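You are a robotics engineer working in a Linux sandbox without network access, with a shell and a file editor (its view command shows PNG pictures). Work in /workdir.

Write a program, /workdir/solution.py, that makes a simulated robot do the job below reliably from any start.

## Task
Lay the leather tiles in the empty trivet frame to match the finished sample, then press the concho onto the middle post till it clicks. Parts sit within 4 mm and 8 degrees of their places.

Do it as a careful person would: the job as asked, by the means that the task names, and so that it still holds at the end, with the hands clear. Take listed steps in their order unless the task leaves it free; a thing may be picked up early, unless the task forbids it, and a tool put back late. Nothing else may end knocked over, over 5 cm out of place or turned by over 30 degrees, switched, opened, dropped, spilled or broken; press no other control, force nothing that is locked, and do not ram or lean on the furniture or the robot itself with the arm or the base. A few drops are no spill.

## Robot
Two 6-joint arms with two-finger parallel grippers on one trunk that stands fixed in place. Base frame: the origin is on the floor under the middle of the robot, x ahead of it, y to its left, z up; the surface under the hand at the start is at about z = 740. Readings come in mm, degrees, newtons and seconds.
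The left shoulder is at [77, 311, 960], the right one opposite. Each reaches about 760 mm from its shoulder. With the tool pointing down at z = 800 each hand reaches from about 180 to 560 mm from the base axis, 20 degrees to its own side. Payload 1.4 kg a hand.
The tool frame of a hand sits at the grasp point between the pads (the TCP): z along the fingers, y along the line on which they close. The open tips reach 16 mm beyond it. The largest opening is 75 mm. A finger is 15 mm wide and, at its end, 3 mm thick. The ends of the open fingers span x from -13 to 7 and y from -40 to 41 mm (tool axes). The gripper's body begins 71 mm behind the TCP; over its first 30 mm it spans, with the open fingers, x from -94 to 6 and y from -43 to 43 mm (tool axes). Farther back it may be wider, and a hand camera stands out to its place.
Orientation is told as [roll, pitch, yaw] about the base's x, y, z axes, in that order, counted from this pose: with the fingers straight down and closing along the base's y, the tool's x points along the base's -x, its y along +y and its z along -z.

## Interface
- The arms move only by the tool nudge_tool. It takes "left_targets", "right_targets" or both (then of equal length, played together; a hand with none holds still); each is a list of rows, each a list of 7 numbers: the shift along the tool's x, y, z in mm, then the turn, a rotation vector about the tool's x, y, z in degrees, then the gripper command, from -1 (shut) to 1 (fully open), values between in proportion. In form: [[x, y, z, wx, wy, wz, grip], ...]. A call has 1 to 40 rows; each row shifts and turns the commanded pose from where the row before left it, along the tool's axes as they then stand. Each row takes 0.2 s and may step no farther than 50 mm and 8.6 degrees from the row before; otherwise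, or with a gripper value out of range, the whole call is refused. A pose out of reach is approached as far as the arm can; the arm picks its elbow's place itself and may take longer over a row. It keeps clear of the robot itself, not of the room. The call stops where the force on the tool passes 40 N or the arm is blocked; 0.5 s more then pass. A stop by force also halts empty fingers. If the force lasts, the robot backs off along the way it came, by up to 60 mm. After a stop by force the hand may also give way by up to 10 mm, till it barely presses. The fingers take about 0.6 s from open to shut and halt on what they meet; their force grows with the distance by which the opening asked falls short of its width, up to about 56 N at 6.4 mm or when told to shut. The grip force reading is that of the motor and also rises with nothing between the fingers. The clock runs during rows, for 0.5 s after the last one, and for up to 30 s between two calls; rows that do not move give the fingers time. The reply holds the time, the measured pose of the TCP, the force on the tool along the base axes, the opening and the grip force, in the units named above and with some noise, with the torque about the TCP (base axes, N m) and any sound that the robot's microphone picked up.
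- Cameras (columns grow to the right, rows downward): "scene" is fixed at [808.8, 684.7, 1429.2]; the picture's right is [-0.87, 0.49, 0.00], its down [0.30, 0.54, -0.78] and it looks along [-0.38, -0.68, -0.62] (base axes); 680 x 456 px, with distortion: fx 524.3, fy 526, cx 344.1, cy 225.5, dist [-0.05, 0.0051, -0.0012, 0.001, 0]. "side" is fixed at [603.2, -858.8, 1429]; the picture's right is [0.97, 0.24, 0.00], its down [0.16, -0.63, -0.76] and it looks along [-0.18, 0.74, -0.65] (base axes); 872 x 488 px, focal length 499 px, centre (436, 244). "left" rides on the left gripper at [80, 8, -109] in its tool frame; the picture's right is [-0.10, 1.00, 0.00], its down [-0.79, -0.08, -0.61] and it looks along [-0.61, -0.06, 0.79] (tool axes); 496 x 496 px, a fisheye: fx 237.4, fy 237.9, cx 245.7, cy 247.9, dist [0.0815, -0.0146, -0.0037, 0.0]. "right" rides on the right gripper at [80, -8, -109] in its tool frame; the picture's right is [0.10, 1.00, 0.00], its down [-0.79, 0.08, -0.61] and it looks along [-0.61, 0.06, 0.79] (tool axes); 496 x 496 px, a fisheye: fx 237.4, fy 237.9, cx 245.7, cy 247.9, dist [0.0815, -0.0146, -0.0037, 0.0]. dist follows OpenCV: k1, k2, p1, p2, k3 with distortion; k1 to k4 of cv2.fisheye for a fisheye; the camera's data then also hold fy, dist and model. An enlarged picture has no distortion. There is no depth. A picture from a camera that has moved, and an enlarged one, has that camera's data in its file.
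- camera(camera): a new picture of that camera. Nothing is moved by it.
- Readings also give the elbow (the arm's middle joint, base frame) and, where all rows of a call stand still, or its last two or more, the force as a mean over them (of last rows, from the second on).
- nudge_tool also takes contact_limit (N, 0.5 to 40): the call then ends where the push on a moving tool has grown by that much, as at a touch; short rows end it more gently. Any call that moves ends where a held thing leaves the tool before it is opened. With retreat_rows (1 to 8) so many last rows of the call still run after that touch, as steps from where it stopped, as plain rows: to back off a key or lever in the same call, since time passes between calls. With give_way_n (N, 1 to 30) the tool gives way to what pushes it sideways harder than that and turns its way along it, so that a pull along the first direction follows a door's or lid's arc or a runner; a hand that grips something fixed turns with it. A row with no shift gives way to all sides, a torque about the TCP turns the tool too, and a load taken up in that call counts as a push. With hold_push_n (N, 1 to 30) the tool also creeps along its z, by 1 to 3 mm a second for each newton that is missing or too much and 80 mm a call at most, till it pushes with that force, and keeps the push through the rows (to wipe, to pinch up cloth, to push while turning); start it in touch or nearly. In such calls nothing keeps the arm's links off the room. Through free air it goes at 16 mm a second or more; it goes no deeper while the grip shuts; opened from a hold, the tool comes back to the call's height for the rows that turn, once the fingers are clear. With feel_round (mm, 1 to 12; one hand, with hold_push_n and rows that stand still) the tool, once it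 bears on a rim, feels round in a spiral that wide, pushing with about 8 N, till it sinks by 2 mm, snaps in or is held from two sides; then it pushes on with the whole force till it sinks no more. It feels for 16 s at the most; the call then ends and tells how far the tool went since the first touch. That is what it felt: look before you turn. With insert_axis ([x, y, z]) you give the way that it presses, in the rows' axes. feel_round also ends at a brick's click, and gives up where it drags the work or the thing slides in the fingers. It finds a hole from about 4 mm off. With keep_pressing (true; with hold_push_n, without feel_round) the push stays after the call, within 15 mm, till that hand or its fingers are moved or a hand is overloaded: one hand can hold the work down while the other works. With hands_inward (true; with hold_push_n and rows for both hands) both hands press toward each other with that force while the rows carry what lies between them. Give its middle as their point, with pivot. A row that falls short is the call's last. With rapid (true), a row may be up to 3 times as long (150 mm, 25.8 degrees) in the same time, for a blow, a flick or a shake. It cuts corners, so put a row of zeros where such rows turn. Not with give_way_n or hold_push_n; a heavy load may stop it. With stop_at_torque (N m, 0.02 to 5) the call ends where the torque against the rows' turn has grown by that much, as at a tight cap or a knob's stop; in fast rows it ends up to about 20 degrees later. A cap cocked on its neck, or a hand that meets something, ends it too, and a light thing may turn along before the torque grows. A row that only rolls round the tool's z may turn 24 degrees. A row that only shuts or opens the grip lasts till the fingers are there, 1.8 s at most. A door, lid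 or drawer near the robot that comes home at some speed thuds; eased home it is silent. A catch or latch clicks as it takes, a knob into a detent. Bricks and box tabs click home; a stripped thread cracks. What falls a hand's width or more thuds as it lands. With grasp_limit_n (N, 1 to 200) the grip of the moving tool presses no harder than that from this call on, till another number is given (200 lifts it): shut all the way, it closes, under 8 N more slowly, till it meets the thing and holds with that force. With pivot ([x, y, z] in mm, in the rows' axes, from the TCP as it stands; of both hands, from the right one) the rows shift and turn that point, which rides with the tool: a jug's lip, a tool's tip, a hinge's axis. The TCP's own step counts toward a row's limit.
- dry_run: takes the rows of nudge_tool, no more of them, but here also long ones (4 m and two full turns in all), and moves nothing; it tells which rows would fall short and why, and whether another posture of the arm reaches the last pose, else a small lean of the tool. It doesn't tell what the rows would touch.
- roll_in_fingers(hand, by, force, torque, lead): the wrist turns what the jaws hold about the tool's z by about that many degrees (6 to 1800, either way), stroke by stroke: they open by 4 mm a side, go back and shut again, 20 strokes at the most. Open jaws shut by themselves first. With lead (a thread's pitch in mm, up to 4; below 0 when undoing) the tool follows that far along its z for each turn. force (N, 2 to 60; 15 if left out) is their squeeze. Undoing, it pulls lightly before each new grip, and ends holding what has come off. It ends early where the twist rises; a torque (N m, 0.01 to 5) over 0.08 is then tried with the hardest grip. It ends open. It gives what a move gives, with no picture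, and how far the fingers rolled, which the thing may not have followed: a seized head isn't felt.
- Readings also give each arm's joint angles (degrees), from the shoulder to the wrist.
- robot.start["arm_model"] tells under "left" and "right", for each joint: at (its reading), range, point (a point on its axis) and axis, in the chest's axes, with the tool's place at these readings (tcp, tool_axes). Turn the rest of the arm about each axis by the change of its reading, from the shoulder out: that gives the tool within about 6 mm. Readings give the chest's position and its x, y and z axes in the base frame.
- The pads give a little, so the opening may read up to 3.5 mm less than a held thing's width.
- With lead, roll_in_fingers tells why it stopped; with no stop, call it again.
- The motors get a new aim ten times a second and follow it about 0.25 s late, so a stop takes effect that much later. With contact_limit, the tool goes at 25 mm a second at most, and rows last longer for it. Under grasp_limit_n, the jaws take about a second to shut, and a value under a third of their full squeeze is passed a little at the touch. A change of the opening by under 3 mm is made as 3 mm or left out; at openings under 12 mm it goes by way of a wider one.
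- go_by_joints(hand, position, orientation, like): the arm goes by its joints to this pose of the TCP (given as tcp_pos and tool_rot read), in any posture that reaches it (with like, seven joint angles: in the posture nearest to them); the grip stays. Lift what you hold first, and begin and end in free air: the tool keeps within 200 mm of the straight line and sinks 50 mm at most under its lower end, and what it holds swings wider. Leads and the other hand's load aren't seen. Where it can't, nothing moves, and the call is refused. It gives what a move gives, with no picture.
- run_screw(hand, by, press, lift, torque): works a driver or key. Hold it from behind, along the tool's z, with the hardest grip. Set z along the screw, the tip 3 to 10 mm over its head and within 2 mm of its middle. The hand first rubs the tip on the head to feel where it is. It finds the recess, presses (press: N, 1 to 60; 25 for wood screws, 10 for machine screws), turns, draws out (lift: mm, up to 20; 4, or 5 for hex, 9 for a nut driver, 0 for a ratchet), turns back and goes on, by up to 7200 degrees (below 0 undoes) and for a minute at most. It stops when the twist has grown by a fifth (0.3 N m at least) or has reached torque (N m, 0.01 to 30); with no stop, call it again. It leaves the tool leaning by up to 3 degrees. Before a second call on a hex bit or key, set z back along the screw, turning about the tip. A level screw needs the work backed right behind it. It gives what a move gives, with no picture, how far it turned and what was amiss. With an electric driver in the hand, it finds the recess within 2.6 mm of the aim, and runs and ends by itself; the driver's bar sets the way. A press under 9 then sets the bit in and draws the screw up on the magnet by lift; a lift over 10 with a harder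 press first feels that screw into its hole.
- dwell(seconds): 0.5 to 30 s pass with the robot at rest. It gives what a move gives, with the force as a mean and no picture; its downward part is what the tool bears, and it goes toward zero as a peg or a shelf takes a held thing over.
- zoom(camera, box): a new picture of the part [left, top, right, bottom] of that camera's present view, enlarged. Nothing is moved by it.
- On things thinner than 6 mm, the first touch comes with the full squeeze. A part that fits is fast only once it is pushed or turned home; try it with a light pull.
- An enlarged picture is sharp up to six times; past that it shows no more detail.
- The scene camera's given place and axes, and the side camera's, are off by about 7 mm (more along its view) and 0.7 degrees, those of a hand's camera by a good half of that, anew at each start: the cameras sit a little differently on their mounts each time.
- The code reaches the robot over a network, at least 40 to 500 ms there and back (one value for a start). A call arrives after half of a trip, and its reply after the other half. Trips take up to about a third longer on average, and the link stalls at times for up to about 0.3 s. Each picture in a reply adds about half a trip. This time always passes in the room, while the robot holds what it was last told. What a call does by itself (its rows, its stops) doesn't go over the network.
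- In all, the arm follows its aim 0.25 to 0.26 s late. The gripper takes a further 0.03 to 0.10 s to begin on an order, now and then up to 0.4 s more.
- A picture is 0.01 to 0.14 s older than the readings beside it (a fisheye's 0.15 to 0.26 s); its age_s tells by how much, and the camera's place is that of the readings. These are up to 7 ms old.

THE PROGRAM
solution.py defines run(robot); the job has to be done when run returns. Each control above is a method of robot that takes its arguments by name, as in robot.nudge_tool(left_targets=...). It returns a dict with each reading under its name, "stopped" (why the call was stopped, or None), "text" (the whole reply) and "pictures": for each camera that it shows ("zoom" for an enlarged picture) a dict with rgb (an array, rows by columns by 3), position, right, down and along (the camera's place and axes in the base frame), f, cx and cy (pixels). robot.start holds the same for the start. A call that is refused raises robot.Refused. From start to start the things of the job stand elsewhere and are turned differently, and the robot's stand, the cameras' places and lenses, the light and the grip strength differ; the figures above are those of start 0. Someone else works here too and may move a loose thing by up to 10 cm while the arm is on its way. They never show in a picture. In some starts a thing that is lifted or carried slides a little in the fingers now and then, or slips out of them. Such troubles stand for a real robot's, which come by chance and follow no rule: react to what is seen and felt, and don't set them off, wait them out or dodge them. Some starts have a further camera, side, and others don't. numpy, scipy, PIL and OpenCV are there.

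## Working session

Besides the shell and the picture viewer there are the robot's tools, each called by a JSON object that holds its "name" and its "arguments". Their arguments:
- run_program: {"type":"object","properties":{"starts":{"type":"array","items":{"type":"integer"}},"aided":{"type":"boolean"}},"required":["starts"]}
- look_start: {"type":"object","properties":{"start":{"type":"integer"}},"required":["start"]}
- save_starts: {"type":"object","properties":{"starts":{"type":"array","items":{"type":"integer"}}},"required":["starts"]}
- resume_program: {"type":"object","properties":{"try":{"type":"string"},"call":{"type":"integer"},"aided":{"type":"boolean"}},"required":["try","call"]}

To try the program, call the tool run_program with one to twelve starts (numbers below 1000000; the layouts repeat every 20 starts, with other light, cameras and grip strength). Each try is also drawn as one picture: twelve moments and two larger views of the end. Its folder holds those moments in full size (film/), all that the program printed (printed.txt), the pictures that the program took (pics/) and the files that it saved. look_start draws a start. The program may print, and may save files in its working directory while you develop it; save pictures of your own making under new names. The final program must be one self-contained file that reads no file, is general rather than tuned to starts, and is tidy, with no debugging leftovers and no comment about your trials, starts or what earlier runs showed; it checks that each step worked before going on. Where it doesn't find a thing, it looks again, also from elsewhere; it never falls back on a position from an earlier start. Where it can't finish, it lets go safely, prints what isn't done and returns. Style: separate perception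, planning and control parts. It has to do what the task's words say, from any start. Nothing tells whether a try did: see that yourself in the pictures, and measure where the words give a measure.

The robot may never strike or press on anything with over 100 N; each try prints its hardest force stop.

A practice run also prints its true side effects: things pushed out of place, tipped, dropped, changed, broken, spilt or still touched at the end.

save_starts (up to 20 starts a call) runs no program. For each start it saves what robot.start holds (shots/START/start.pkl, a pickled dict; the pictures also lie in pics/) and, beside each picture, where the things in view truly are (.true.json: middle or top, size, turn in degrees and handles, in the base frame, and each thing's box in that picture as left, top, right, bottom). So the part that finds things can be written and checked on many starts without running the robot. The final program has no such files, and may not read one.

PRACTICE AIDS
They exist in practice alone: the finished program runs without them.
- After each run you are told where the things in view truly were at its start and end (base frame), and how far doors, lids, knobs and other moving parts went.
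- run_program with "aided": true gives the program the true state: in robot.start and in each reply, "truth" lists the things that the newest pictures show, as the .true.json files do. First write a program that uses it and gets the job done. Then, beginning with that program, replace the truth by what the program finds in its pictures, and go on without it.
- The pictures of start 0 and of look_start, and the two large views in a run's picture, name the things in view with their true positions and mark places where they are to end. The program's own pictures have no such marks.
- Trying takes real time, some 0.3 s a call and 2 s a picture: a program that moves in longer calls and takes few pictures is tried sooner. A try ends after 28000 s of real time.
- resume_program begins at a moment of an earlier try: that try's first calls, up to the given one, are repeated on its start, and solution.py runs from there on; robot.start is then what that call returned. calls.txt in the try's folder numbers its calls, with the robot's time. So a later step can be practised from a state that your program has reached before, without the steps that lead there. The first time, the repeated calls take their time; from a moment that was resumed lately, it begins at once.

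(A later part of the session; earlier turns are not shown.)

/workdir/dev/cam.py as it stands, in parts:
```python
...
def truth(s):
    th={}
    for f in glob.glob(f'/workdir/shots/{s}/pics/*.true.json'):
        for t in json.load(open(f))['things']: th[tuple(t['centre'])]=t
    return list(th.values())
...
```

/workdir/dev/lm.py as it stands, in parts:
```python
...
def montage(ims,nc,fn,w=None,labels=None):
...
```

View /workdir/start0/pics/000_scene.png

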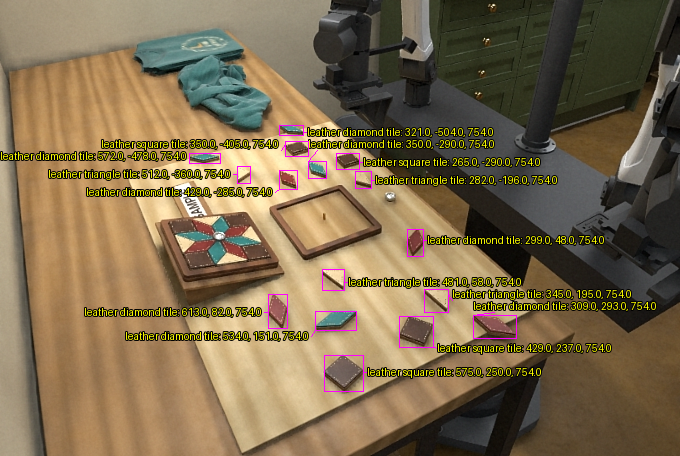

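View /workdir/start0/pics/000_right.png

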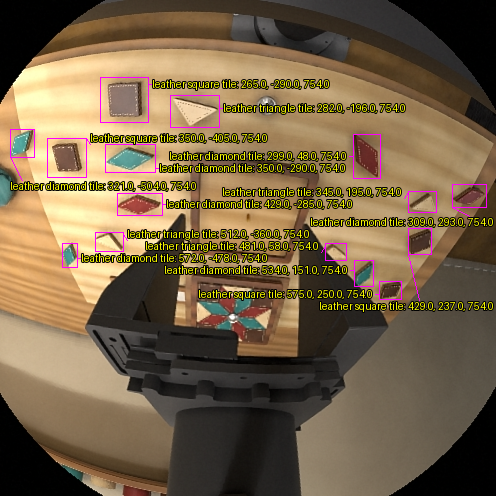

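```bash
cd /workdir; cat dev/cal1.py dev/cal2.py dev/cal3.py dev/cal4.py dev/lm.py solution.py; ls tmp runs/006_start0 runs/005_start0
```

```text
import sys; sys.path.insert(0,'/workdir/dev')
from lm import *
from scipy.optimize import least_squares
from scipy import ndimage as ndi
np.set_printoptions(suppress=True,precision=3,linewidth=200)
def blobs(rgb,sign,k=11):
    g=rgb.astype(np.float32)[...,:2].mean(-1)
    g=cv2.GaussianBlur(g,(0,0),0.7)*sign
    th=cv2.morphologyEx(g,cv2.MORPH_TOPHAT,cv2.getStructuringElement(cv2.MORPH_ELLIPSE,(k,k)))
    lab,n=ndi.label(th>25)
    out=[]
    for i,sl in enumerate(ndi.find_objects(lab)):
        m=lab[sl]==i+1; w=th[sl]*m; w=np.maximum(w-0.4*w.max(),0)
        if 4<=m.sum()<160 and max(m.shape)<22:
            c=ndi.center_of_mass(w); out.append([c[1]+sl[1].start,c[0]+sl[0].start])
    return np.array(out)
def poly(kind,L):
    if kind=='s': return np.array([[1,1],[-1,1],[-1,-1],[1,-1]])*L/2,[11]*4
    if kind=='d':
        a,b=L*np.cos(np.pi/8),L*np.sin(np.pi/8); return np.array([[a,0],[0,b],[-a,0],[0,-b]]),[10]*4
    r=L*(2-2**.5)/2; h=L/2**.5
    return np.array([[h-r,0],[-r,h],[-r,-h]]),[8,11,8]
def dashes(kind,L):
    P,ns=poly(kind,L); out=[]
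    for i,n in enumerate(ns):
        a,b=P[i],P[(i+1)%len(P)]; out+= [a+(b-a)*(k+.5)/n for k in range(n)]
    return np.array(out)
if __name__=='__main__':
    log=[l for l in pickle.load(open('runs/005_start0/log.pkl','rb')) if l['kind']=='pic']
    T={'[350, -290, 760]':('d',0),'[429, -285, 760]':('d',1),'[265, -290, 760]':('s',2),'[282, -196, 760]':('t',3),'[350, -405, 760]':('s',4),'[512, -360, 760]':('t',5)}
    obs=[]; init={}
    L0=dict(s=37.5,d=35,t=28)
    for i,l in enumerate(log):
        if not l['tag'].startswith('tile') or i==57: continue
        kind,ti=T[l['tag'][5:]]; v=View(l['pic']); b=blobs(v.rgb,-1 if kind=='t' else 1)
        d=np.c_[(b[:,0]-v.cx)/v.f,(b[:,1]-v.cy)/v.f,np.ones(len(b))]@v.T[:3,:3].T
        W=v.T[:3,3]+d*((760-v.T[2,3])/d[:,2:])
        c0=np.array(eval(l['tag'][5:]))[:2]; keep=np.linalg.norm(W[:,:2]-c0,axis=1)<45; W=W[keep,:2]; b=b[keep]
        best=None
        for a in range(0,360,3):
            D=dashes(kind,L0[kind])@rz(a)[:2,:2].T; D=D-D.mean(0)+np.median(W,0)*0+W.mean(0)
            for it in range(6):
                dd=np.linalg.norm(D[:,None]-W[None],axis=2); j=dd.argmin(1); D=D+np.median(W[j]-D,0)
            e=np.minimum(dd.min(1),2).mean()
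            if best is None or e<best[0]-1e-6: best=(e,a,D)
        e,a,D=best
        if kind=='s': a%=90
        if kind=='d': a%=180
        if ti in init and abs(init[ti][2]-a)>40 and kind=='s': a+= 90*np.sign(init[ti][2]-a)
        M=dashes(kind,L0[kind]); D2=M@rz(a)[:2,:2].T; c=D.mean(0)-D2.mean(0); D=D2+c
        for it in range(6):
            dd=np.linalg.norm(D[:,None]-W[None],axis=2); j=dd.argmin(1); ok=dd.min(1)<1.8
            H,_=cv2.findHomography(M[ok],W[j[ok]]); D=cv2.perspectiveTransform(M[None],H)[0]
        print(i,kind,len(W),ok.sum(),len(M),a,c,dd.min(1).mean())
        init.setdefault(ti,[*c,a]); obs.append((int(i>57),v,kind,ti,np.where(ok)[0],b[j[ok]]))
    tr=np.array([[350,-290],[429,-285],[265,-290],[0,0],[350,-405],[0,0]])
    def res(x,off):
        L=dict(zip('sdt',x[:3])); out=[]
        for ci,v,kind,ti,idx,uv in obs:
            c=x[3+6*ci:9+6*ci]; T0=[o[1].T for o in obs if o[0]==ci][0]
            Tc=pose(cv2.Rodrigues(np.radians(c[:3]))[0]@T0[:3,:3],T0[:3,3]+c[3:])
            t=x[15+3*ti:18+3*ti]; P=dashes(kind,L[kind])[idx]@rz(t[2])[:2,:2].T+t[:2]
            out.append((v.proj(np.c_[P,np.full(len(P),760)],Tc)+off-uv).ravel())
        for ti in (0,1,2,4): out.append((x[15+3*ti:17+3*ti]-tr[ti])*0.5)
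        return np.concatenate(out)
    x0=np.r_[37.5,35,28,np.zeros(12),np.concatenate([init[i] for i in range(6)])]
    for off in (0,-0.5,0.5):
        r=least_squares(res,x0,args=(off,),loss='soft_l1',f_scale=0.5)
        print(off,r.x[:3],r.x[3:15],np.sqrt(np.mean(r.fun**2)),r.cost); print(r.x[15:].reshape(-1,3))
    r=least_squares(res,x0,args=(-.5,),loss='soft_l1',f_scale=0.5); x=r.x
    k=0
    ims=[]
    for ci,v,kind,ti,idx,uv in obs:
        e=r.fun[k:k+2*len(idx)].reshape(-1,2); k+=2*len(idx); print(kind,ti,e.mean(0),e.std(0))
        c=x[3+6*ci:9+6*ci]; T0=[o[1].T for o in obs if o[0]==ci][0]
        Tc=pose(cv2.Rodrigues(np.radians(c[:3]))[0]@T0[:3,:3],T0[:3,3]+c[3:]); t=x[15+3*ti:18+3*ti]
        v.cx-=.5; v.cy-=.5
        im=v.rect(-24,24.01,-40,40.01,0,0.1,inv(pose(rz(t[2]+(90 if kind=='d' else 0)),[t[0],t[1],760]))@Tc)
        ims.append(im)
    pickle.dump((obs,x),open('tmp/cal1.pkl','wb'))
    montage([ims[i] for i in (0,5,2,9,3,8)],2,'tmp/a.png')
import sys; sys.path.insert(0,'/workdir/dev')
from cal1 import *
def lines(kind):
    ang={'s':[0,90,180,270],'d':[67.5,112.5,247.5,292.5],'t':[45,180,315]}[kind]
    return np.array([[np.cos(a),np.sin(a)] for a in np.radians(ang)])
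def sd(kind,r,P):
    d=P@lines(kind).T-r; s=np.sort(d,1); return s[:,-1],s[:,-2]
def back(v,uv,T,off=0):
    d=np.c_[(uv[:,0]-v.cx-off)/v.f,(uv[:,1]-v.cy-off)/v.f,np.ones(len(uv))]@T[:3,:3].T
    return (T[:3,3]+d*(-T[2,3]/d[:,2:]))[:,:2]
if __name__=='__main__':
    log=[l for l in pickle.load(open('runs/005_start0/log.pkl','rb')) if l['kind']=='pic']
    T={'[350, -290, 760]':('d',0),'[429, -285, 760]':('d',1),'[265, -290, 760]':('s',2),'[282, -196, 760]':('t',3),'[350, -405, 760]':('s',4),'[512, -360, 760]':('t',5)}
    obs=[]; init={}
    R0=dict(s=19.2,d=12.8,t=9.3)
    for i,l in enumerate(log):
        if not l['tag'].startswith('tile') or i==57: continue
        kind,ti=T[l['tag'][5:]]; v=View(l['pic']); b=blobs(v.rgb,-1 if kind=='t' else 1)
        Tc=v.T.copy(); Tc[2,3]-=760
        Tc=pose(cv2.Rodrigues(np.radians([-1.5,-2.4,0.]))[0]@Tc[:3,:3],Tc[:3,3]+[0,0,3 if i<57 else 9])
        col=v.rgb[b[:,1].round().astype(int),b[:,0].round().astype(int)]
        if kind!='t': b=b[col[:,1]>110]
        W=back(v,b,Tc); c0=np.array(eval(l['tag'][5:]))[:2]; keep=np.linalg.norm(W-c0,axis=1)<45; W=W[keep]; b=b[keep]
        best=None
        for a in range(0,{'s':90,'d':180,'t':360}[kind],15):
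            f=lambda x: sd(kind,R0[kind],(W-x[:2])@rz(x[2])[:2,:2])[0]
            r=least_squares(f,[*W.mean(0),a],loss='cauchy',f_scale=0.7)
            if best is None or r.cost<best.cost: best=r
        x=best.x
        def g(c):
            T2=pose(cv2.Rodrigues(np.radians(c[:3]))[0]@Tc[:3,:3],Tc[:3,3]+c[3:]); return sd(kind,R0[kind],(back(v,b,T2)-x[:2])@rz(x[2])[:2,:2])
        r=least_squares(lambda c:np.r_[g(c)[0],c*0.01],np.zeros(6),loss='cauchy',f_scale=0.3)
        d1,d2=g(r.x); ok=(abs(d1)<0.4)&(d2<-2.0)
        print(i,kind,len(W),ok.sum(),x,d1[ok].std(),r.x)
        init.setdefault(ti,x); obs.append((int(i>57),v,kind,ti,b[ok]))
    tr=np.array([[350,-290],[429,-285],[265,-290],[0,0],[350,-405],[0,0]])
    def camT(x,ci):
        c=x[3+6*ci:9+6*ci]; T0=[o[1].T for o in obs if o[0]==ci][0]
        return pose(cv2.Rodrigues(np.radians(c[:3]))[0]@T0[:3,:3],T0[:3,3]+c[3:]-[0,0,760])
    def res(x,off):
        L=dict(zip('sdt',x[:3])); out=[]
        for ci,v,kind,ti,uv in obs:
            t=x[15+3*ti:18+3*ti]
            out.append(sd(kind,L[kind],(back(v,uv,camT(x,ci),off)-t[:2])@rz(t[2])[:2,:2])[0]*19.2/x[0])
        for ti in (0,1,2,4): out.append((x[15+3*ti:17+3*ti]-tr[ti])*0.1)
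        return np.concatenate(out)
    x0=np.r_[19.2,12.8,9.3,[-1.5,-2.4,0,0,0,3,-1.5,-2.4,0,0,0,9],np.concatenate([init[i] for i in range(6)])]
    for off in (0,0.5,-1,-0.5):
        r=least_squares(res,x0,args=(off,),loss='soft_l1',f_scale=0.05)
        print(off,r.x[:3],r.x[3:15],np.sqrt(np.mean(r.fun**2)),r.cost)
    x=r.x; print(x[15:].reshape(-1,3))
    k=0; ims=[]
    for ci,v,kind,ti,uv in obs:
        e=r.fun[k:k+len(uv)]; k+=len(uv); print(kind,ti,e.mean(0),e.std(0))
        t=x[15+3*ti:18+3*ti]; v.cx-=.5; v.cy-=.5
        im=v.rect(-30,30.01,-40,40.01,0,0.1,inv(pose(rz(t[2]+(90 if kind=='d' else 0)),[t[0],t[1],0]))@camT(x,ci)).copy()
        N=lines(kind)@rz(-90 if kind=='d' else 0)[:2,:2].T
        for n in N:
            rr=dict(zip('sdt',x[:3]))[kind]+3
            for s in np.arange(-40,40,2.):
                p=n*rr+np.array([-n[1],n[0]])*s
                if (p@N.T).max()<rr+0.01: cv2.circle(im,(int(round((p[1]+40)*10)),int(round((p[0]+30)*10))),1,(255,0,255),-1)
        ims.append(im)
    montage([ims[i] for i in (0,5,2,9,3,8)],2,'tmp/a.png')
import sys; sys.path.insert(0,'/workdir/dev')
from cal2 import *
A=45.; HALF=A*(1+2**-.5)
RS=dict(s=18.9,d=12.31,t=9.58)
SL=[]
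for k in range(8):
    a=22.5+45*k; SL.append(('d',*(rz(a)[:2,:2]@[A*np.cos(np.pi/8),0]),a))
for k in range(4):
    SL.append(('s',*(rz(90*k)[:2,:2]@[HALF-A/2]*1 if False else rz(90*k)[:2,:2]@np.array([HALF-A/2,HALF-A/2])),90*k))
    SL.append(('t',*(rz(90*k)[:2,:2]@np.array([HALF-A*(1-2**-.5),0])),90*k+180))
def dist_all(W,pol):
    D=[];D2=[]
    for kind,x,y,a in SL:
        d1,d2=sd(kind,RS[kind],(W-[x,y])@rz(a)[:2,:2]); d1=np.where((pol<0)==(kind=='t'),d1,99); D.append(d1);D2.append(d2)
    D=np.array(D);j=np.abs(D).argmin(0); i=np.arange(len(W))
    return D[j,i],np.array(D2)[j,i],j
if __name__=='__main__':
    log=[l for l in pickle.load(open('runs/005_start0/log.pkl','rb')) if l['kind']=='pic']
    v=View(log[44]['pic'])
    b1=blobs(v.rgb,1,7); b2=blobs(v.rgb,-1,7); b=np.vstack([b1,b2]); pol=np.r_[np.ones(len(b1)),-np.ones(len(b2))]
    s=496/440
    ip=np.array([[966-880,579-440],[1247-880,617-440],[1186-880,796-440],[1095-880,714-440],[1105-880,651-440]])*s
    op=np.array([[-76,-76,0],[-76,76,0],[76,76,0],[0,0,3],[-45,0,0]],float)
    ok,rv,tv=cv2.solvePnP(op,ip,np.array([[v.f,0,v.cx],[0,v.f,v.cy],[0,0,1]]),None,flags=cv2.SOLVEPNP_SQPNP)
    T0=inv(pose(cv2.Rodrigues(rv)[0],tv.ravel()))
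    mk=lambda c: pose(cv2.Rodrigues(np.radians(c[:3]))[0]@T0[:3,:3],T0[:3,3]+c[3:])
    x=np.zeros(6); keep=np.abs(back(v,b,T0)).max(1)<77; b=b[keep];pol=pol[keep]
    for fs in (1,0.3,0.1):
        x=least_squares(lambda c:dist_all(back(v,b,mk(c)),pol)[0],x,loss='cauchy',f_scale=fs).x
    T=mk(x); W=back(v,b,T); d1,d2,j=dist_all(W,pol); ok=(abs(d1)<0.5)&(d2<-2)
    print(len(b),ok.sum(),d1[ok].std()); print('sample in base',v.T@inv(T))
    for k,(kind,x0,y0,a) in enumerate(SL):
        m=ok&(j==k)
        if m.sum()>12: print(kind,m.sum(),least_squares(lambda c:sd(kind,RS[kind],(W[m]-[x0,y0]-c[:2])@rz(a+c[2])[:2,:2])[0],np.zeros(3)).x)
    im=v.rect(-115,110,-115,115,0,0.2,T); save('tmp/a.png',im)
    pickle.dump(T,open('tmp/sampleT.pkl','wb'))
import sys; sys.path.insert(0,'/workdir/dev')
from cal3 import *
# frame coords: z=0 at tile top plane
def edge_pts(cam,prm,inner=True):
    Ro,Ri,Ht,Hf,H0,rb,rbi=prm; P=[];N=[];K=[]
    for k in range(4):
        n=rz(90*k)[:,0]; t=rz(90*k)[:,1]; cu=cam@n; cz=cam[2]
        def tang(u0,z0,r,sg):
            d=np.array([u0-cu,z0-cz]); d/=np.linalg.norm(d); m=np.array([-d[1],d[0]])*sg
            return u0+r*m[0],z0+r*m[1]
        L=[]
        if cu<84: L.append((*tang(Ro-rb,Ht-rb,rb,1),1,0,78))
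        elif cu>110: L.append((Ro,H0,1,1,78))
        if inner:
            if cu>84: L.append((*tang(Ri+rbi,Ht-rbi,rbi,-1),-1,2,70))
            elif cu<55: L.append((Ri,Hf,-1,3,70))
        for u,z,sg,kind,ext in L:
            for s in np.arange(-ext,ext+.1,2.0): P.append(n*u+t*s+[0,0,z]); N.append((t,n*sg)); K.append(kind)
    return np.array(P),np.array(N),np.array(K)
def search(v,T,P,N,rng):
    g=cv2.GaussianBlur(v.rgb[...,1].astype(np.float32),(0,0),0.7)
    p=v.proj(P,T); t=v.proj(P+N[:,0],T)-p; o=v.proj(P+N[:,1],T)-p
    t/=np.linalg.norm(t,axis=1)[:,None]; n=np.c_[-t[:,1],t[:,0]]; n*=np.sign((n*o).sum(1))[:,None]
    s=np.arange(-rng-1,rng+1.01,0.25)
    prof=0
    for a in (-1.5,0,1.5):
        q=(p[:,None]+n[:,None]*s[None,:,None]+t[:,None]*a).astype(np.float32)
        prof=prof+cv2.remap(g,q[...,0],q[...,1],cv2.INTER_CUBIC)/3
    d=prof[:,4:]-prof[:,:-4]; s2=s[2:-2]; j=d[:,1:-1].argmax(1)+1; i=np.arange(len(p))
    a,b,c=d[i,j-1],d[i,j],d[i,j+1]; off=s2[j]+0.25*0.5*(a-c)/np.minimum(a-2*b+c,-1e-6)
    ok=(b>6)&(p>rng+3).all(1)&(p<np.array(v.rgb.shape[1::-1])-rng-3).all(1)&(prof[i,np.maximum(j-8,0)]>0)
    return p+n*off[:,None],n,ok
def mkT(T0,c): return pose(cv2.Rodrigues(np.radians(c[:3]))[0]@T0[:3,:3],T0[:3,3]+c[3:])
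def track(v,T,prm,inner=True,rngs=(20,10,4,2)):
    for rng in rngs:
        P,N,K=edge_pts(T[:3,3],prm,inner); q,n,ok=search(v,T,P,N,rng)
        f=lambda c:((v.proj(P[ok],mkT(T,c))-q[ok])*n[ok]).sum(1)
        r=least_squares(f,np.zeros(6),loss='cauchy',f_scale=max(rng/8,0.3)); T=mkT(T,r.x)
    return T,r.fun
if __name__=='__main__':
    log=[l for l in pickle.load(open('runs/005_start0/log.pkl','rb')) if l['kind']=='pic']
    T44=pickle.load(open('tmp/sampleT.pkl','rb')); S=View(log[44]['pic']).T@inv(T44)
    views=[]
    for i in (44,46,48):
        v=View(log[i]['pic']); T=inv(S)@v.T
        b1=blobs(v.rgb,1,7); b2=blobs(v.rgb,-1,7); b=np.vstack([b1,b2]); pol=np.r_[np.ones(len(b1)),-np.ones(len(b2))]
        keep=np.abs(back(v,b,T)).max(1)<77; b=b[keep];pol=pol[keep]
        for fs in (2,1,0.3,0.1):
            r=least_squares(lambda c:dist_all(back(v,b,mkT(T,c)),pol)[0],np.zeros(6),loss='cauchy',f_scale=fs); T=mkT(T,r.x)
        print(i,(abs(r.fun)<.15).sum(),T[:3,3]); views.append([v,T,False])
    prm=np.array([90,77.5,-3.5,-11,-19,1.5,1.])
    for i in (26,29,32,35,38,41,0):
        v=View(log[i]['pic']); T=v.T.copy()
        T=pose(cv2.Rodrigues(np.radians([-1.2,-2.4,1.8]))[0]@T[:3,:3],T[:3,3]-[425,-105,768]+[-2,0,2])
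        T,f=track(v,T,prm); print(i,(abs(f)<.5).mean(),len(f),T[:3,3]+[425,-105,768]-v.T[:3,3],np.degrees(cv2.Rodrigues(T[:3,:3]@v.T[:3,:3].T)[0].ravel())); views.append([v,T,True])
    for it in range(4):
        data=[]
        for v,T,inner in views:
            P,N,K=edge_pts(T[:3,3],prm,inner); q,n,ok=search(v,T,P,N,4 if it<2 else 2)
            if not inner: ok&=K==0
            data.append((q,n,ok,K))
        def res(x):
            out=[]
            for k,((v,T,inner),(q,n,ok,K)) in enumerate(zip(views,data)):
                T2=mkT(T,x[7+6*k:13+6*k]) if inner else T
                P,_,_=edge_pts(T[:3,3],x[:7],inner)
                out.append(((v.proj(P[ok],T2)-q[ok])*n[ok]).sum(1))
            return np.r_[np.concatenate(out),(x[5:7]-[1.5,1])*2,x[7:25]]
        r=least_squares(res,np.r_[prm,np.zeros(6*len(views))],loss='cauchy',f_scale=0.3); prm=r.x[:7]; print(prm)
        for k,w in enumerate(views): w[1]=mkT(w[1],r.x[7+6*k:13+6*k])
    k=0; ims=[]
    for (v,T,inner),(q,n,ok,K) in zip(views,data):
        e=r.fun[k:k+ok.sum()]; k+=ok.sum()
        print([(kk,int((K[ok]==kk).sum()),np.median(e[K[ok]==kk]).round(2),np.median(abs(e[K[ok]==kk])).round(2)) for kk in range(4) if (K[ok]==kk).any()],T[:3,3])
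        im=v.rgb.copy()
        for p,ee in zip(q[ok],e): cv2.circle(im,tuple(int(round(a)) for a in p),1,(0,255,0) if abs(ee)<.5 else (255,0,0),-1)
        ims.append(im)
    montage(ims[:8],4,'tmp/a.png'); pickle.dump((views,prm),open('tmp/cal4.pkl','wb'))
import sys; sys.path.insert(0,'/workdir/dev')
from cam import *
def montage(ims,nc,fn,w=None,labels=None):
    ims=[i.copy() if w is None else cv2.resize(i,(w,int(i.shape[0]*w/i.shape[1])),interpolation=cv2.INTER_AREA if i.shape[1]>w else cv2.INTER_CUBIC) for i in ims]
    h=max(i.shape[0] for i in ims); W=max(i.shape[1] for i in ims)
    ims=[np.ascontiguousarray(np.pad(i,((0,h-i.shape[0]),(0,W-i.shape[1]),(0,0)))) for i in ims]
    if labels is not None:
        for i,l in zip(ims,labels): cv2.putText(i,str(l),(4,14),0,0.45,(255,255,0),1)
    while len(ims)%nc: ims.append(np.zeros_like(ims[0]))
    save(fn,np.vstack([np.hstack(ims[k:k+nc]) for k in range(0,len(ims),nc)]))
import sys; sys.path.insert(0,'/workdir/dev')
from explib import *
def show(r,h='right'): print(r[h+'_tcp_pos'],r[h+'_tool_rot'],r[h+'_contact_force'],r.get(h+'_mean force'),r[h+'_gripper_width'],r[h+'_finger_force'],r['stopped'],[k for k in r if 'sound' in k or 'hear' in k])
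def run(robot):
    E=Exp(robot); h='right'
    def tips(tag,w):
        T=tcp(E.last,h)
        for sg in (-1,1): E.zat(h,T[:3,3]+T[:3,:3]@[0,sg*w/2,8],41,tag)
        E.zat(h,T[:3,3]+T[:3,:3]@[0,0,10],80,tag+' both')
    E.go(h,lean_pose([440,-400,900],0))
    E.go(h,lean_pose([440,-400,800],0),extra=2); tips('open',75)
    E.zat('side',[440,-400,790],36,'fing')
    E.go(h,lean_pose([440,-400,800],0),grip=0.2,extra=5); show(E.last); tips('45',45)
    E.go(h,lean_pose([440,-400,800],0),grip=1,extra=5)
    for z in (780,774,772,770,768,766,764,762,760,758,756):
        r=E.go(h,lean_pose([440,-400,z],0),extra=2); print(z,end=' '); show(r)
        if z in (772,768,764,760): E.zat(h,[400,-400,760],120,f'touch {z}'); E.zat('side',[440,-400,760],36,f'touch {z}')
    E.go(h,lean_pose([440,-400,850],0))
    E.go(h,lean_pose([300,-105,850],0))
    for p,yaw,pit in (([270,-105,800],0,0),([270,-105,790],70,0),([270,-125,790],90,35)):
        if E.go(h,lean_pose(p,yaw,pit),extra=2) is None: continue
        E.zat(h,[265,-105,757],42,'concho'); E.zat(h,[300,-105,757],150,'concho wide')
    E.go(h,lean_pose([270,-105,800],70),grip=0.2)
    E.go(h,lean_pose([267,-107,767],70),extra=2); E.zat(h,[265,-105,757],60,'concho at')
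    r=E.go(h,lean_pose([267,-107,767],70),grip=-1,extra=7,grasp_limit_n=20); show(r); E.zat(h,[265,-105,757],60,'concho held')
    E.go(h,lean_pose([267,-107,800],70),extra=2)
    E.go(h,lean_pose([350,-150,900],60),extra=2)
    for pit in (0,-25,-45,-65,-85):
        r=E.go(h,lean_pose([370,-200,950],90,pit),extra=2)
        if r is None: continue
        show(r); T=tcp(r,h); P=T[:3,3]+T[:3,:3]@[0,0,12]
        E.zat('side',P,30,f'under {pit}'); E.zat('scene',P,25,f'under {pit}')
    E.done()
runs/005_start0:
calls.txt
film
film.png
log.pkl
pics
printed.txt
solution.py

runs/006_start0:
calls.txt
film
film.png
log.pkl
pics
printed.txt
solution.py

tmp:
a.png
b.png
cal1.pkl
cal4.pkl
r.py
sampleT.pkl
scene_0.png
scene_12.png
scene_18.png
scene_6.png
```

```bash
cd /workdir; python3 -c "
import pickle,sys
sys.path.insert(0,'dev')
from cam import *
for run in ('004','005','006'):
    log=pickle.load(open(f'runs/{run}_start0/log.pkl','rb'))
    i=0
    for l in log:
        if l['kind']=='pic' if 'kind' in l else False:
            print(run,i,l['tag'],l['cam'],None if l['box'] is None else [int(b) for b in l['box']],l['r']['right_tcp_pos'],l['r']['right_tool_rot'],l['r']['right_gripper_width']); i+=1
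st=pickle.load(open('shots/0/start.pkl','rb'))
print(st['arm_model']); print(st.keys())
"
```

```text
005 0 db right [134, 92, 354, 312] [419.6, -105.5, 816.8] [0.2, -0.2, 0.2] 74.9
005 1 db right [134, 87, 354, 307] [424.2, -104.8, 815.9] [0.2, -0.2, 0.1] 74.9
005 2 db right [134, 85, 354, 305] [426.0, -104.7, 816.0] [0.2, -0.1, 0.1] 74.9
005 3 db right [135, 91, 355, 311] [422.3, -105.6, 814.7] [0.1, 0.2, 0.2] 74.9
005 4 db right [134, 94, 354, 314] [419.6, -105.2, 814.8] [0.1, 0.2, 0.3] 74.9
005 5 db right [134, 98, 354, 318] [416.4, -105.4, 813.4] [0.1, 0.2, 0.3] 74.9
005 6 db right [134, 100, 354, 320] [414.3, -105.5, 814.6] [0.0, 0.2, 0.0] 74.9
005 7 db right [132, 95, 352, 315] [417.8, -104.4, 815.5] [0.2, -0.1, -0.1] 74.9
005 8 db right [132, 91, 352, 311] [421.1, -104.0, 815.4] [0.2, -0.1, -0.2] 74.9
005 9 db right [129, 92, 349, 312] [420.2, -101.6, 815.5] [0.2, -0.1, 0.0] 74.9
005 10 db right [126, 91, 346, 311] [420.5, -99.4, 816.1] [0.2, -0.1, 0.0] 74.9
005 11 db right [129, 93, 349, 313] [419.6, -101.6, 815.0] [0.1, 0.1, -0.2] 74.9
005 12 db right [134, 93, 354, 313] [420.1, -105.2, 814.9] [0.1, 0.1, -0.3] 74.9
005 13 db right [137, 94, 357, 314] [419.6, -107.7, 814.1] [0.0, 0.2, -0.3] 74.9
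005 14 db right [142, 94, 362, 314] [419.8, -111.3, 814.7] [0.0, 0.2, -0.3] 74.9
005 15 db right [138, 92, 358, 312] [420.1, -108.3, 815.8] [0.1, 0.0, 0.0] 74.9
005 16 db right [135, 92, 355, 312] [420.4, -106.4, 815.9] [0.2, -0.1, 0.0] 74.9
005 17 db right [134, 92, 354, 312] [420.1, -105.6, 817.1] [0.1, 0.1, 0.0] 74.9
005 18 db right [134, 90, 354, 310] [420.0, -105.2, 819.8] [0.1, 0.2, 0.0] 74.9
005 19 db right [134, 92, 354, 312] [419.5, -105.1, 818.1] [0.1, 0.1, 0.0] 74.9
005 20 db right [134, 93, 354, 313] [419.9, -105.6, 815.0] [0.1, 0.1, 0.0] 74.9
005 21 db right [135, 94, 355, 314] [419.5, -105.8, 813.2] [0.1, 0.1, -0.1] 74.9
005 22 db right [134, 96, 354, 316] [420.1, -105.6, 809.7] [0.1, 0.0, -0.1] 74.9
005 23 db right [134, 95, 354, 315] [420.1, -105.1, 811.2] [0.1, 0.1, -0.1] 74.9
005 24 db right [134, 94, 354, 314] [420.3, -105.4, 812.8] [0.1, 0.1, -0.1] 74.9
005 25 frame right None [420.9, -104.8, 829.1] [-0.1, 0.4, -0.3] 74.9
005 26 frame right [114, 65, 374, 325] [420.9, -104.8, 829.1] [-0.1, 0.4, -0.3] 74.9
005 27 post right [202, 153, 286, 237] [420.9, -104.8, 829.1] [-0.1, 0.4, -0.3] 74.9
005 28 frame right None [418.9, -105.2, 828.8] [0.4, 0.1, 89.5] 74.9
005 29 frame right [106, 60, 366, 320] [418.9, -105.2, 828.8] [0.4, 0.1, 89.5] 74.9
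005 30 post right [194, 148, 278, 232] [418.9, -105.2, 828.8] [0.4, 0.1, 89.5] 74.9
005 31 frame right None [419.8, -104.2, 829.3] [0.2, -0.1, 129.7] 74.9
005 32 frame right [110, 55, 370, 315] [419.8, -104.2, 829.3] [0.2, -0.1, 129.7] 74.9
005 33 post right [198, 143, 282, 227] [419.8, -104.2, 829.3] [0.2, -0.1, 129.7] 74.9
005 34 frame right None [459.1, -105.6, 828.6] [-0.1, 0.1, 0.1] 74.9
005 35 frame right [120, 20, 380, 280] [459.1, -105.6, 828.6] [-0.1, 0.1, 0.1] 74.9
005 36 post right [208, 108, 292, 192] [459.1, -105.6, 828.6] [-0.1, 0.1, 0.1] 74.9
005 37 frame right None [379.7, -103.9, 818.9] [0.3, -19.8, 0.2] 74.9
005 38 frame right [110, 81, 370, 341] [379.7, -103.9, 818.9] [0.3, -19.8, 0.2] 74.9
005 39 post right [198, 169, 282, 253] [379.7, -103.9, 818.9] [0.3, -19.8, 0.2] 74.9
005 40 frame right None [480.1, -160.4, 821.0] [-0.2, 0.0, -39.8] 74.9
005 41 frame right [137, 0, 397, 260] [480.1, -160.4, 821.0] [-0.2, 0.0, -39.8] 74.9
005 42 post right [225, 50, 309, 134] [480.1, -160.4, 821.0] [-0.2, 0.0, -39.8] 74.9
005 43 sample right None [559.7, -103.6, 881.3] [0.1, -19.9, -0.3] 74.9
005 44 sample right [131, 90, 351, 310] [559.7, -103.6, 881.3] [0.1, -19.9, -0.3] 74.9
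005 45 sample right None [558.8, -129.6, 868.6] [0.0, -19.9, 19.9] 74.9
005 46 sample right [133, 103, 353, 323] [558.8, -129.6, 868.6] [0.0, -19.9, 19.9] 74.9
005 47 sample right None [560.2, -59.4, 869.1] [-0.1, -25.2, 39.8] 74.9
005 48 sample right [48, 51, 268, 271] [560.2, -59.4, 869.1] [-0.1, -25.2, 39.8] 74.9
005 49 concho right [206, 134, 290, 218] [288.2, -105.3, 801.5] [0.5, -0.1, 0.2] 74.9
005 50 concho right [182, 161, 266, 245] [240.5, -105.6, 800.0] [0.4, -24.1, 38.4] 74.9
005 51 survey right None [338.3, -261.6, 848.8] [0.0, 0.7, -0.9] 74.9
005 52 tile [350, -290, 760] right [162, 144, 262, 244] [338.3, -261.6, 848.8] [0.0, 0.7, -0.9] 74.9
005 53 tile [429, -285, 760] right [166, 211, 266, 311] [338.3, -261.6, 848.8] [0.0, 0.7, -0.9] 74.9
005 54 tile [265, -290, 760] right [165, 45, 265, 145] [338.3, -261.6, 848.8] [0.0, 0.7, -0.9] 74.9
005 55 tile [282, -196, 760] right [279, 80, 379, 180] [338.3, -261.6, 848.8] [0.0, 0.7, -0.9] 74.9
005 56 tile [350, -405, 760] right [48, 140, 148, 240] [338.3, -261.6, 848.8] [0.0, 0.7, -0.9] 74.9
005 57 tile [512, -360, 760] right [111, 254, 211, 354] [338.3, -261.6, 848.8] [0.0, 0.7, -0.9] 74.9
005 58 survey right None [397.6, -303.9, 849.9] [0.7, 0.5, 58.6] 74.9
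005 59 tile [350, -290, 760] right [248, 125, 348, 225] [397.6, -303.9, 849.9] [0.7, 0.5, 58.6] 74.9
005 60 tile [429, -285, 760] right [172, 163, 272, 263] [397.6, -303.9, 849.9] [0.7, 0.5, 58.6] 74.9
005 61 tile [265, -290, 760] right [334, 92, 434, 192] [397.6, -303.9, 849.9] [0.7, 0.5, 58.6] 74.9
005 62 tile [282, -196, 760] right [332, 178, 432, 278] [397.6, -303.9, 849.9] [0.7, 0.5, 58.6] 74.9
005 63 tile [350, -405, 760] right [191, 0, 291, 100] [397.6, -303.9, 849.9] [0.7, 0.5, 58.6] 74.9
005 64 tile [512, -360, 760] right [61, 138, 161, 238] [397.6, -303.9, 849.9] [0.7, 0.5, 58.6] 74.9
006 0 open right [141, 189, 223, 271] [438.0, -401.5, 802.1] [-0.2, 0.0, 0.3] 74.9
006 1 open right [264, 199, 346, 281] [438.0, -401.5, 802.1] [-0.2, 0.0, 0.3] 74.9
006 2 open both right [164, 153, 324, 313] [438.0, -401.5, 802.1] [-0.2, 0.0, 0.3] 74.9
006 3 fing side [369, 333, 441, 373] [438.0, -401.5, 802.1] [-0.2, 0.0, 0.3] 74.9
006 4 45 right [166, 191, 248, 273] [437.6, -400.9, 801.0] [-0.3, 0.1, -0.1] 45.0
006 5 45 right [240, 197, 322, 279] [437.6, -400.9, 801.0] [-0.3, 0.1, -0.1] 45.0
006 6 45 both right [164, 153, 324, 313] [437.6, -400.9, 801.0] [-0.3, 0.1, -0.1] 45.0
006 7 touch 772 right [132, 48, 372, 288] [439.6, -400.6, 773.5] [0.0, -0.1, -0.1] 74.9
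006 8 touch 772 side [370, 344, 442, 385] [439.6, -400.6, 773.5] [0.0, -0.1, -0.1] 74.9
006 9 touch 768 right [132, 51, 372, 291] [439.7, -400.3, 769.2] [0.0, -0.1, -0.1] 74.9
006 10 touch 768 side [370, 344, 442, 385] [439.7, -400.3, 769.2] [0.0, -0.1, -0.1] 74.9
006 11 touch 764 right [132, 55, 372, 295] [439.0, -400.2, 765.2] [0.0, -0.1, -0.1] 74.9
006 12 touch 764 side [370, 344, 442, 385] [439.0, -400.2, 765.2] [0.0, -0.1, -0.1] 74.9
006 13 touch 760 right [132, 55, 372, 295] [438.9, -400.2, 764.4] [0.0, 0.0, -0.1] 74.9
006 14 touch 760 side [370, 344, 442, 385] [438.9, -400.2, 764.4] [0.0, 0.0, -0.1] 74.9
006 15 concho right [201, 160, 285, 244] [269.1, -103.8, 800.3] [0.4, 0.2, 0.0] 74.9
006 16 concho wide right [89, 92, 389, 392] [269.1, -103.8, 800.3] [0.4, 0.2, 0.0] 74.9
006 17 concho right [209, 169, 293, 253] [270.2, -103.8, 789.8] [0.3, 0.2, 69.6] 74.9
006 18 concho wide right [53, 73, 353, 373] [270.2, -103.8, 789.8] [0.3, 0.2, 69.6] 74.9
006 19 concho right [210, 166, 294, 250] [270.4, -124.6, 789.5] [0.1, -35.0, 90.0] 74.9
006 20 concho wide right [52, 54, 352, 354] [270.4, -124.6, 789.5] [0.1, -35.0, 90.0] 74.9
006 21 concho at right [185, 176, 305, 296] [265.2, -106.3, 766.0] [1.0, 0.1, 69.8] 45.0
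006 22 concho held right [169, 177, 289, 297] [256.4, -104.4, 766.3] [3.0, 0.4, 69.2] 21.1
006 23 under 0 side [366, 182, 426, 215] [370.4, -199.6, 948.1] [-0.1, 0.0, 89.8] 0.5
006 24 under 0 scene [294, 97, 344, 131] [370.4, -199.6, 948.1] [-0.1, 0.0, 89.8] 0.5
006 25 under -25 side [365, 182, 425, 216] [370.4, -198.9, 949.1] [0.1, 24.9, 90.2] 0.5
006 26 under -25 scene [294, 95, 344, 129] [370.4, -198.9, 949.1] [0.1, 24.9, 90.2] 0.5
{'left': {'at': [-34.24, 3.65, 0.0, 97.48, 78.64, 90.48, -34.18], 'range': [[-148.0, 173.0], [-88.0, 118.0], [0.0, 0.0], [2.0, 175.0], [-88.0, 88.0], [2.0, 178.0], [-118.0, 118.0]], 'point': [[60.0, 300.0, -40.9], [76.5, 311.2, 0.0], [76.5, 311.2, 0.0], [90.4, 320.7, 263.5], [298.7, 462.5, 275.1], [331.6, 484.9, 201.2], [298.9, 463.0, 165.8]], 'axis': [[0.0, 0.0, -1.0], [-0.5627, 0.8267, 0.0], [0.0, 0.0, 0.0], [-0.5627, 0.8267, 0.0], [-0.5627, 0.8267, 0.0], [0.8267, 0.5627, 0.0041], [0.0013, -0.0092, 1.0]], 'slides': [False, False, False, False, False, False, False], 'tcp': [254.8, 464.1, 34.8], 'tool_axes': [[-1.0, -0.001, 0.0013], [-0.001, 1.0, 0.0092], [-0.0013, 0.0092, -1.0]]}, 'right': {'at': [30.88, 15.45, 0.0, 90.24, 74.22, 89.8, 30.69], 'range': [[-148.0, 173.0], [-88.0, 118.0], [0.0, 0.0], [2.0, 175.0], [-88.0, 88.0], [2.0, 178.0], [-118.0, 118.0]], 'point': [[60.0, -300.0, -40.9], [77.2, -289.7, 0.0], [77.2, -289.7, 0.0], [137.5, -253.6, 254.5], [353.9, -124.2, 246.0], [387.9, -103.9, 172.0], [354.0, -124.0, 136.7]], 'axis': [[0.0, 0.0, 1.0], [-0.5133, 0.8582, 0.0], [0.0, 0.0, 0.0], [-0.5133, 0.8582, 0.0], [-0.5133, 0.8582, 0.0], [-0.8582, -0.5133, -0.0017], [-0.0004, 0.0039, -1.0]], 'slides': [False, False, False, False, False, False, False], 'tcp': [309.9, -123.7, 5.7], 'tool_axes': [[-1.0, -0.0033, 0.0003], [-0.0033, 1.0, 0.0039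], [-0.0004, 0.0039, -1.0]]}}
dict_keys(['stopped', 'text', 'clock', 'left_tcp_pos', 'left_tool_rot', 'left_contact_force', 'left_ft_torque', 'left_gripper_width', 'left_finger_force', 'left_joint angles', 'left_elbow', 'right_tcp_pos', 'right_tool_rot', 'right_contact_force', 'right_ft_torque', 'right_gripper_width', 'right_finger_force', 'right_joint angles', 'right_elbow', 'chest position', 'chest axes', 'pictures', 'arm_model'])
```

```bash
cd /workdir; python3 -c "
import pickle,sys
sys.path.insert(0,'dev')
from lm import *
L=[l for l in pickle.load(open('runs/006_start0/log.pkl','rb')) if l['kind']=='pic']
L5=[l for l in pickle.load(open('runs/005_start0/log.pkl','rb')) if l['kind']=='pic']
ims=[L[i]['pic']['rgb'] for i in (0,1,2,13,15,19)]+[L5[i]['pic']['rgb'] for i in (26,44,27)]
montage(ims,3,'tmp/a.png')
"
```

```text
(no output)
```

View /workdir/tmp/a.png

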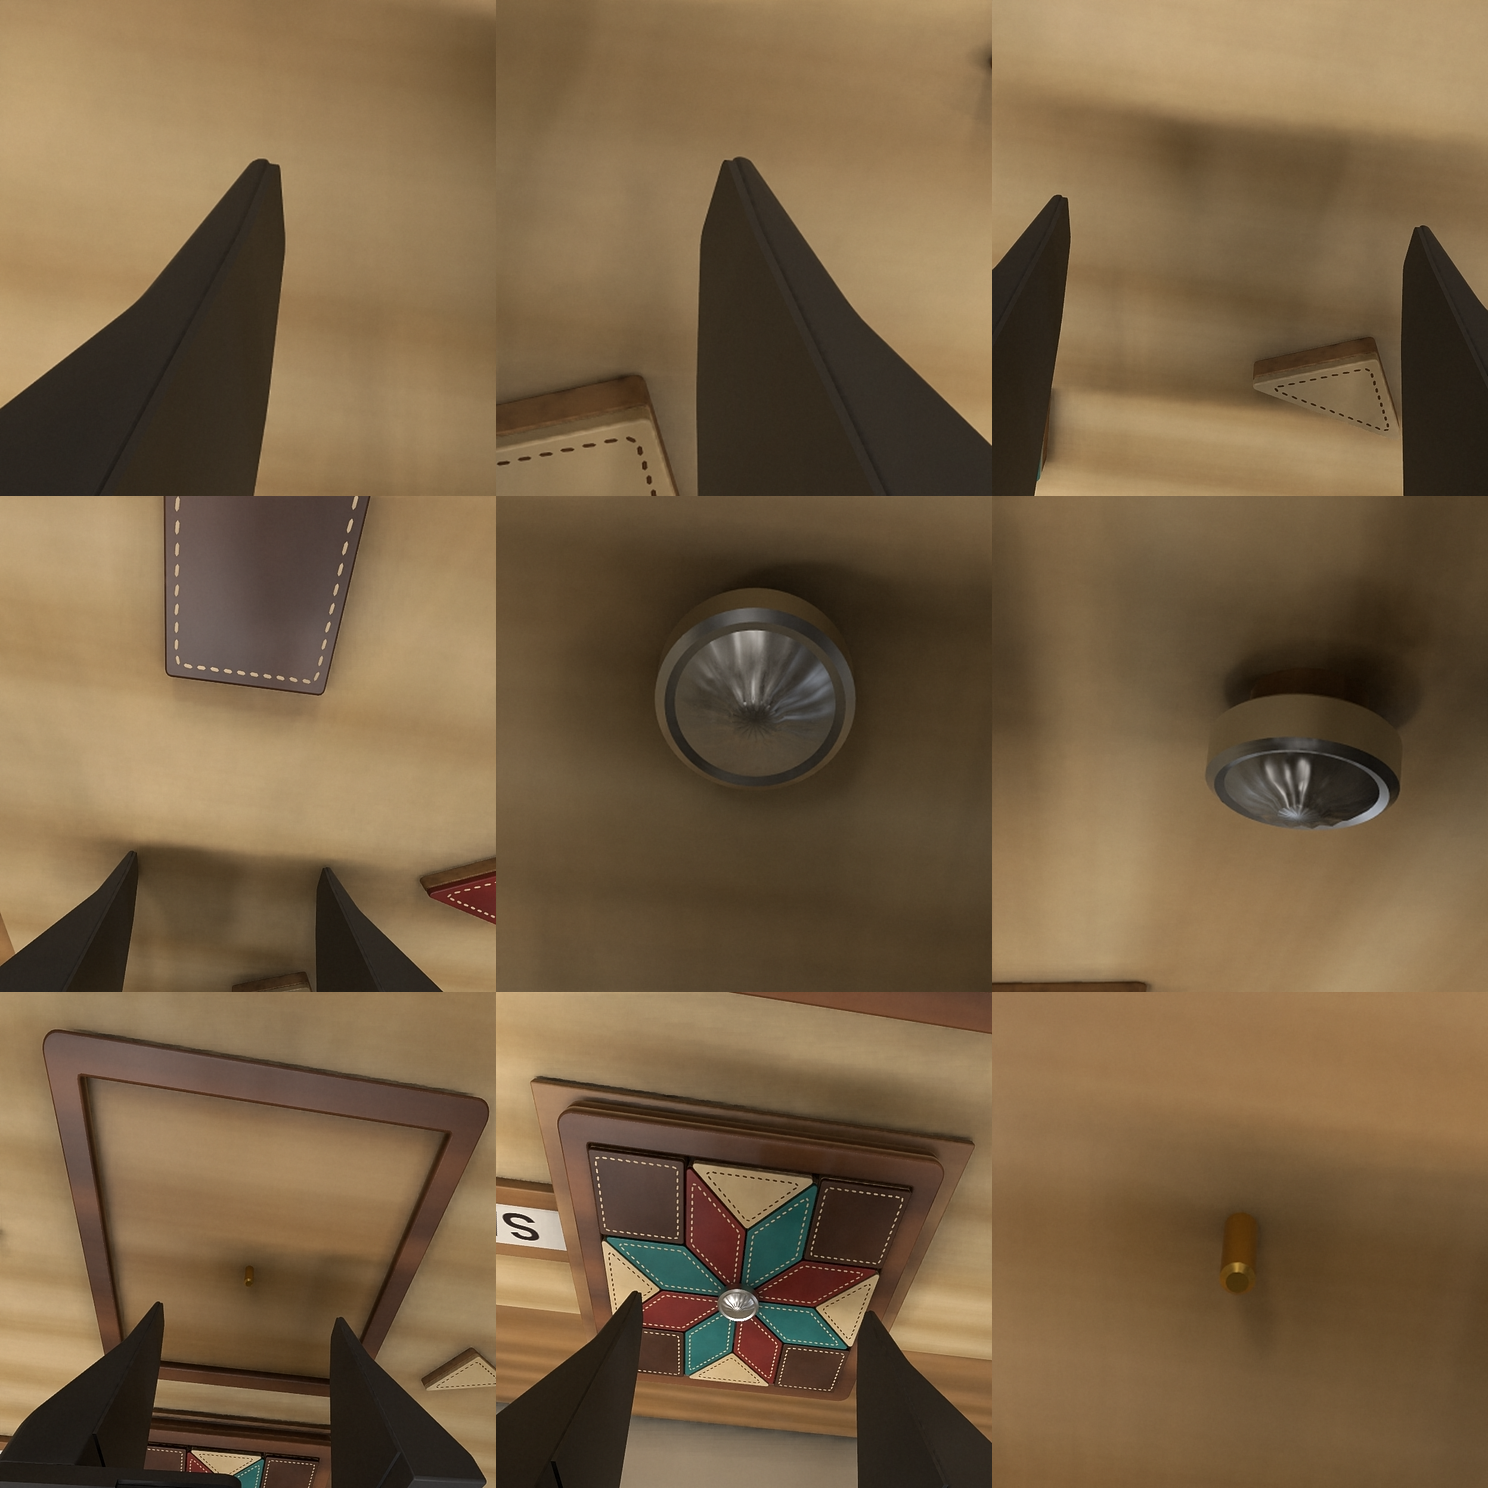

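```bash
cd /workdir; df -h . | tail -1; cat runs/006_start0/calls.txt | head -8; ls runs/006_start0/pics | head -8; cat runs/006_start0/pics/$(ls runs/006_start0/pics | grep json | sed -n 12p); python3 -c "
import pickle,sys
sys.path.insert(0,'dev')
from cam import *
for s in range(20):
    st=pickle.load(open(f'shots/{s}/start.pkl','rb'))
    th=truth(s); z=sorted(set(t['centre'][2] for t in th))
    d=[min(np.hypot(t['centre'][0]-60,t['centre'][1]-y) for y in (300,-300)) for t in th]
    print(s,len(th),z,st['chest position'],st['left_tcp_pos'],st['right_tcp_pos'],np.sort(d)[::-1][:6].round())
print(th[0])
"
```

```text
/dev/vda        252G  1.7G   80G   3% /
1 2.0 s nudge_tool
2 3.7 s nudge_tool
3 3.9 s zoom
4 4.1 s zoom
5 4.4 s zoom
6 4.7 s zoom
7 6.8 s nudge_tool
8 7.0 s zoom
000_left.json
000_left.png
000_right.json
000_right.png
000_scene.json
000_scene.png
000_side.json
000_side.png
{"position": [358.8, -408.1, 882.0], "right": [-0.0962, 0.9953, 0.0004], "down": [0.7863, 0.0757, 0.6133], "along": [0.6104, 0.0592, -0.7899], "f": 360.1, "cx": 232.0, "cy": 423.0, "age_s": 0.215}0 16 [754.0] [0.0, 0.1, 960.1] [254.7, 464.2, 994.8] [309.8, -123.8, 965.6] [594. 542. 517. 497. 486. 456.]
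1 16 [754.0] [-0.2, 0.0, 959.8] [265.9, 291.6, 1020.5] [309.0, -367.0, 962.0] [543. 474. 461. 459. 417. 379.]
2 16 [754.0] [0.1, -0.1, 960.0] [369.1, 264.8, 965.4] [300.1, -398.9, 963.9] [503. 493. 488. 449. 422. 416.]
3 16 [754.0] [0.0, 0.1, 960.2] [301.1, 255.4, 1028.1] [270.7, -45.9, 965.5] [480. 449. 414. 412. 394. 386.]
4 16 [754.0] [0.0, -0.0, 960.0] [307.0, 130.2, 1012.2] [299.5, -147.2, 1027.8] [536. 465. 430. 410. 403. 351.]
5 16 [754.0] [0.1, 0.1, 959.9] [325.7, 223.8, 1006.7] [324.1, -84.0, 965.7] [599. 590. 498. 490. 483. 423.]
6 16 [754.0] [0.1, -0.0, 959.9] [288.1, 168.8, 987.8] [268.0, -57.8, 1000.3] [576. 532. 492. 472. 467. 445.]
7 16 [754.0] [0.1, -0.1, 959.9] [303.2, 138.2, 966.0] [318.5, -101.7, 965.9] [551. 489. 479. 475. 410. 388.]
8 16 [754.0] [-0.1, 0.1, 959.9] [320.1, 230.6, 1001.8] [300.9, -391.9, 963.4] [532. 530. 513. 476. 434. 434.]
9 16 [754.0] [0.0, -0.2, 960.0] [303.6, 253.4, 1012.7] [268.9, -51.5, 965.8] [570. 529. 474. 473. 444. 421.]
10 16 [754.0] [-0.1, -0.1, 960.0] [296.6, 153.2, 1016.9] [297.8, -150.6, 965.5] [562. 527. 503. 468. 453. 418.]
11 16 [754.0] [0.0, -0.1, 959.8] [305.9, 249.1, 965.7] [293.9, -405.1, 964.5] [509. 503. 499. 428. 422. 420.]
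12 16 [754.0] [0.1, -0.1, 960.1] [276.8, 280.7, 993.9] [310.3, -362.7, 961.2] [503. 481. 422. 414. 388. 380.]
13 16 [754.0] [0.2, 0.0, 960.0] [345.0, 255.3, 996.3] [271.4, -30.0, 965.7] [483. 450. 424. 401. 365. 346.]
14 16 [754.0] [0.1, 0.1, 960.0] [324.5, 394.2, 965.8] [314.4, -346.1, 964.8] [493. 477. 439. 436. 348. 339.]
15 16 [754.0] [-0.1, -0.1, 960.2] [335.9, 308.7, 965.2] [274.1, -11.9, 965.6] [559. 491. 469. 449. 445. 411.]
16 16 [754.0] [-0.0, -0.0, 959.9] [311.8, 243.5, 965.3] [268.2, -54.5, 965.5] [575. 464. 460. 460. 444. 434.]
17 16 [754.0] [-0.1, -0.1, 960.0] [316.9, 329.2, 965.5] [308.0, -370.3, 962.5] [504. 492. 466. 440. 401. 380.]
18 16 [754.0] [-0.1, -0.0, 960.0] [321.7, 227.2, 1012.1] [298.2, -401.4, 961.9] [539. 522. 522. 428. 422. 399.]
19 16 [754.0] [0.1, -0.2, 959.9] [329.9, 217.3, 965.8] [284.7, -423.6, 964.3] [575. 559. 515. 495. 487. 464.]
{'name': 'leather diamond tile', 'centre': [308.0, 340.0, 754.0], 'size': [75.0, 33.0, 11.0], 'yaw': 69.0, 'tilt': 0, 'foot_top_z': [749.0, 760.0], 'box': [308, 118, 358, 147]}
```

```bash
cd /workdir; python3 -c "
import pickle,sys
sys.path.insert(0,'dev')
from lm import *
L=[l for l in pickle.load(open('runs/006_start0/log.pkl','rb')) if l['kind']=='pic']
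ims=[L[i]['pic']['rgb'] for i in (3,14,23,25)]
montage(ims,2,'tmp/a.png',w=700)
"
```

```text
(no output)
```

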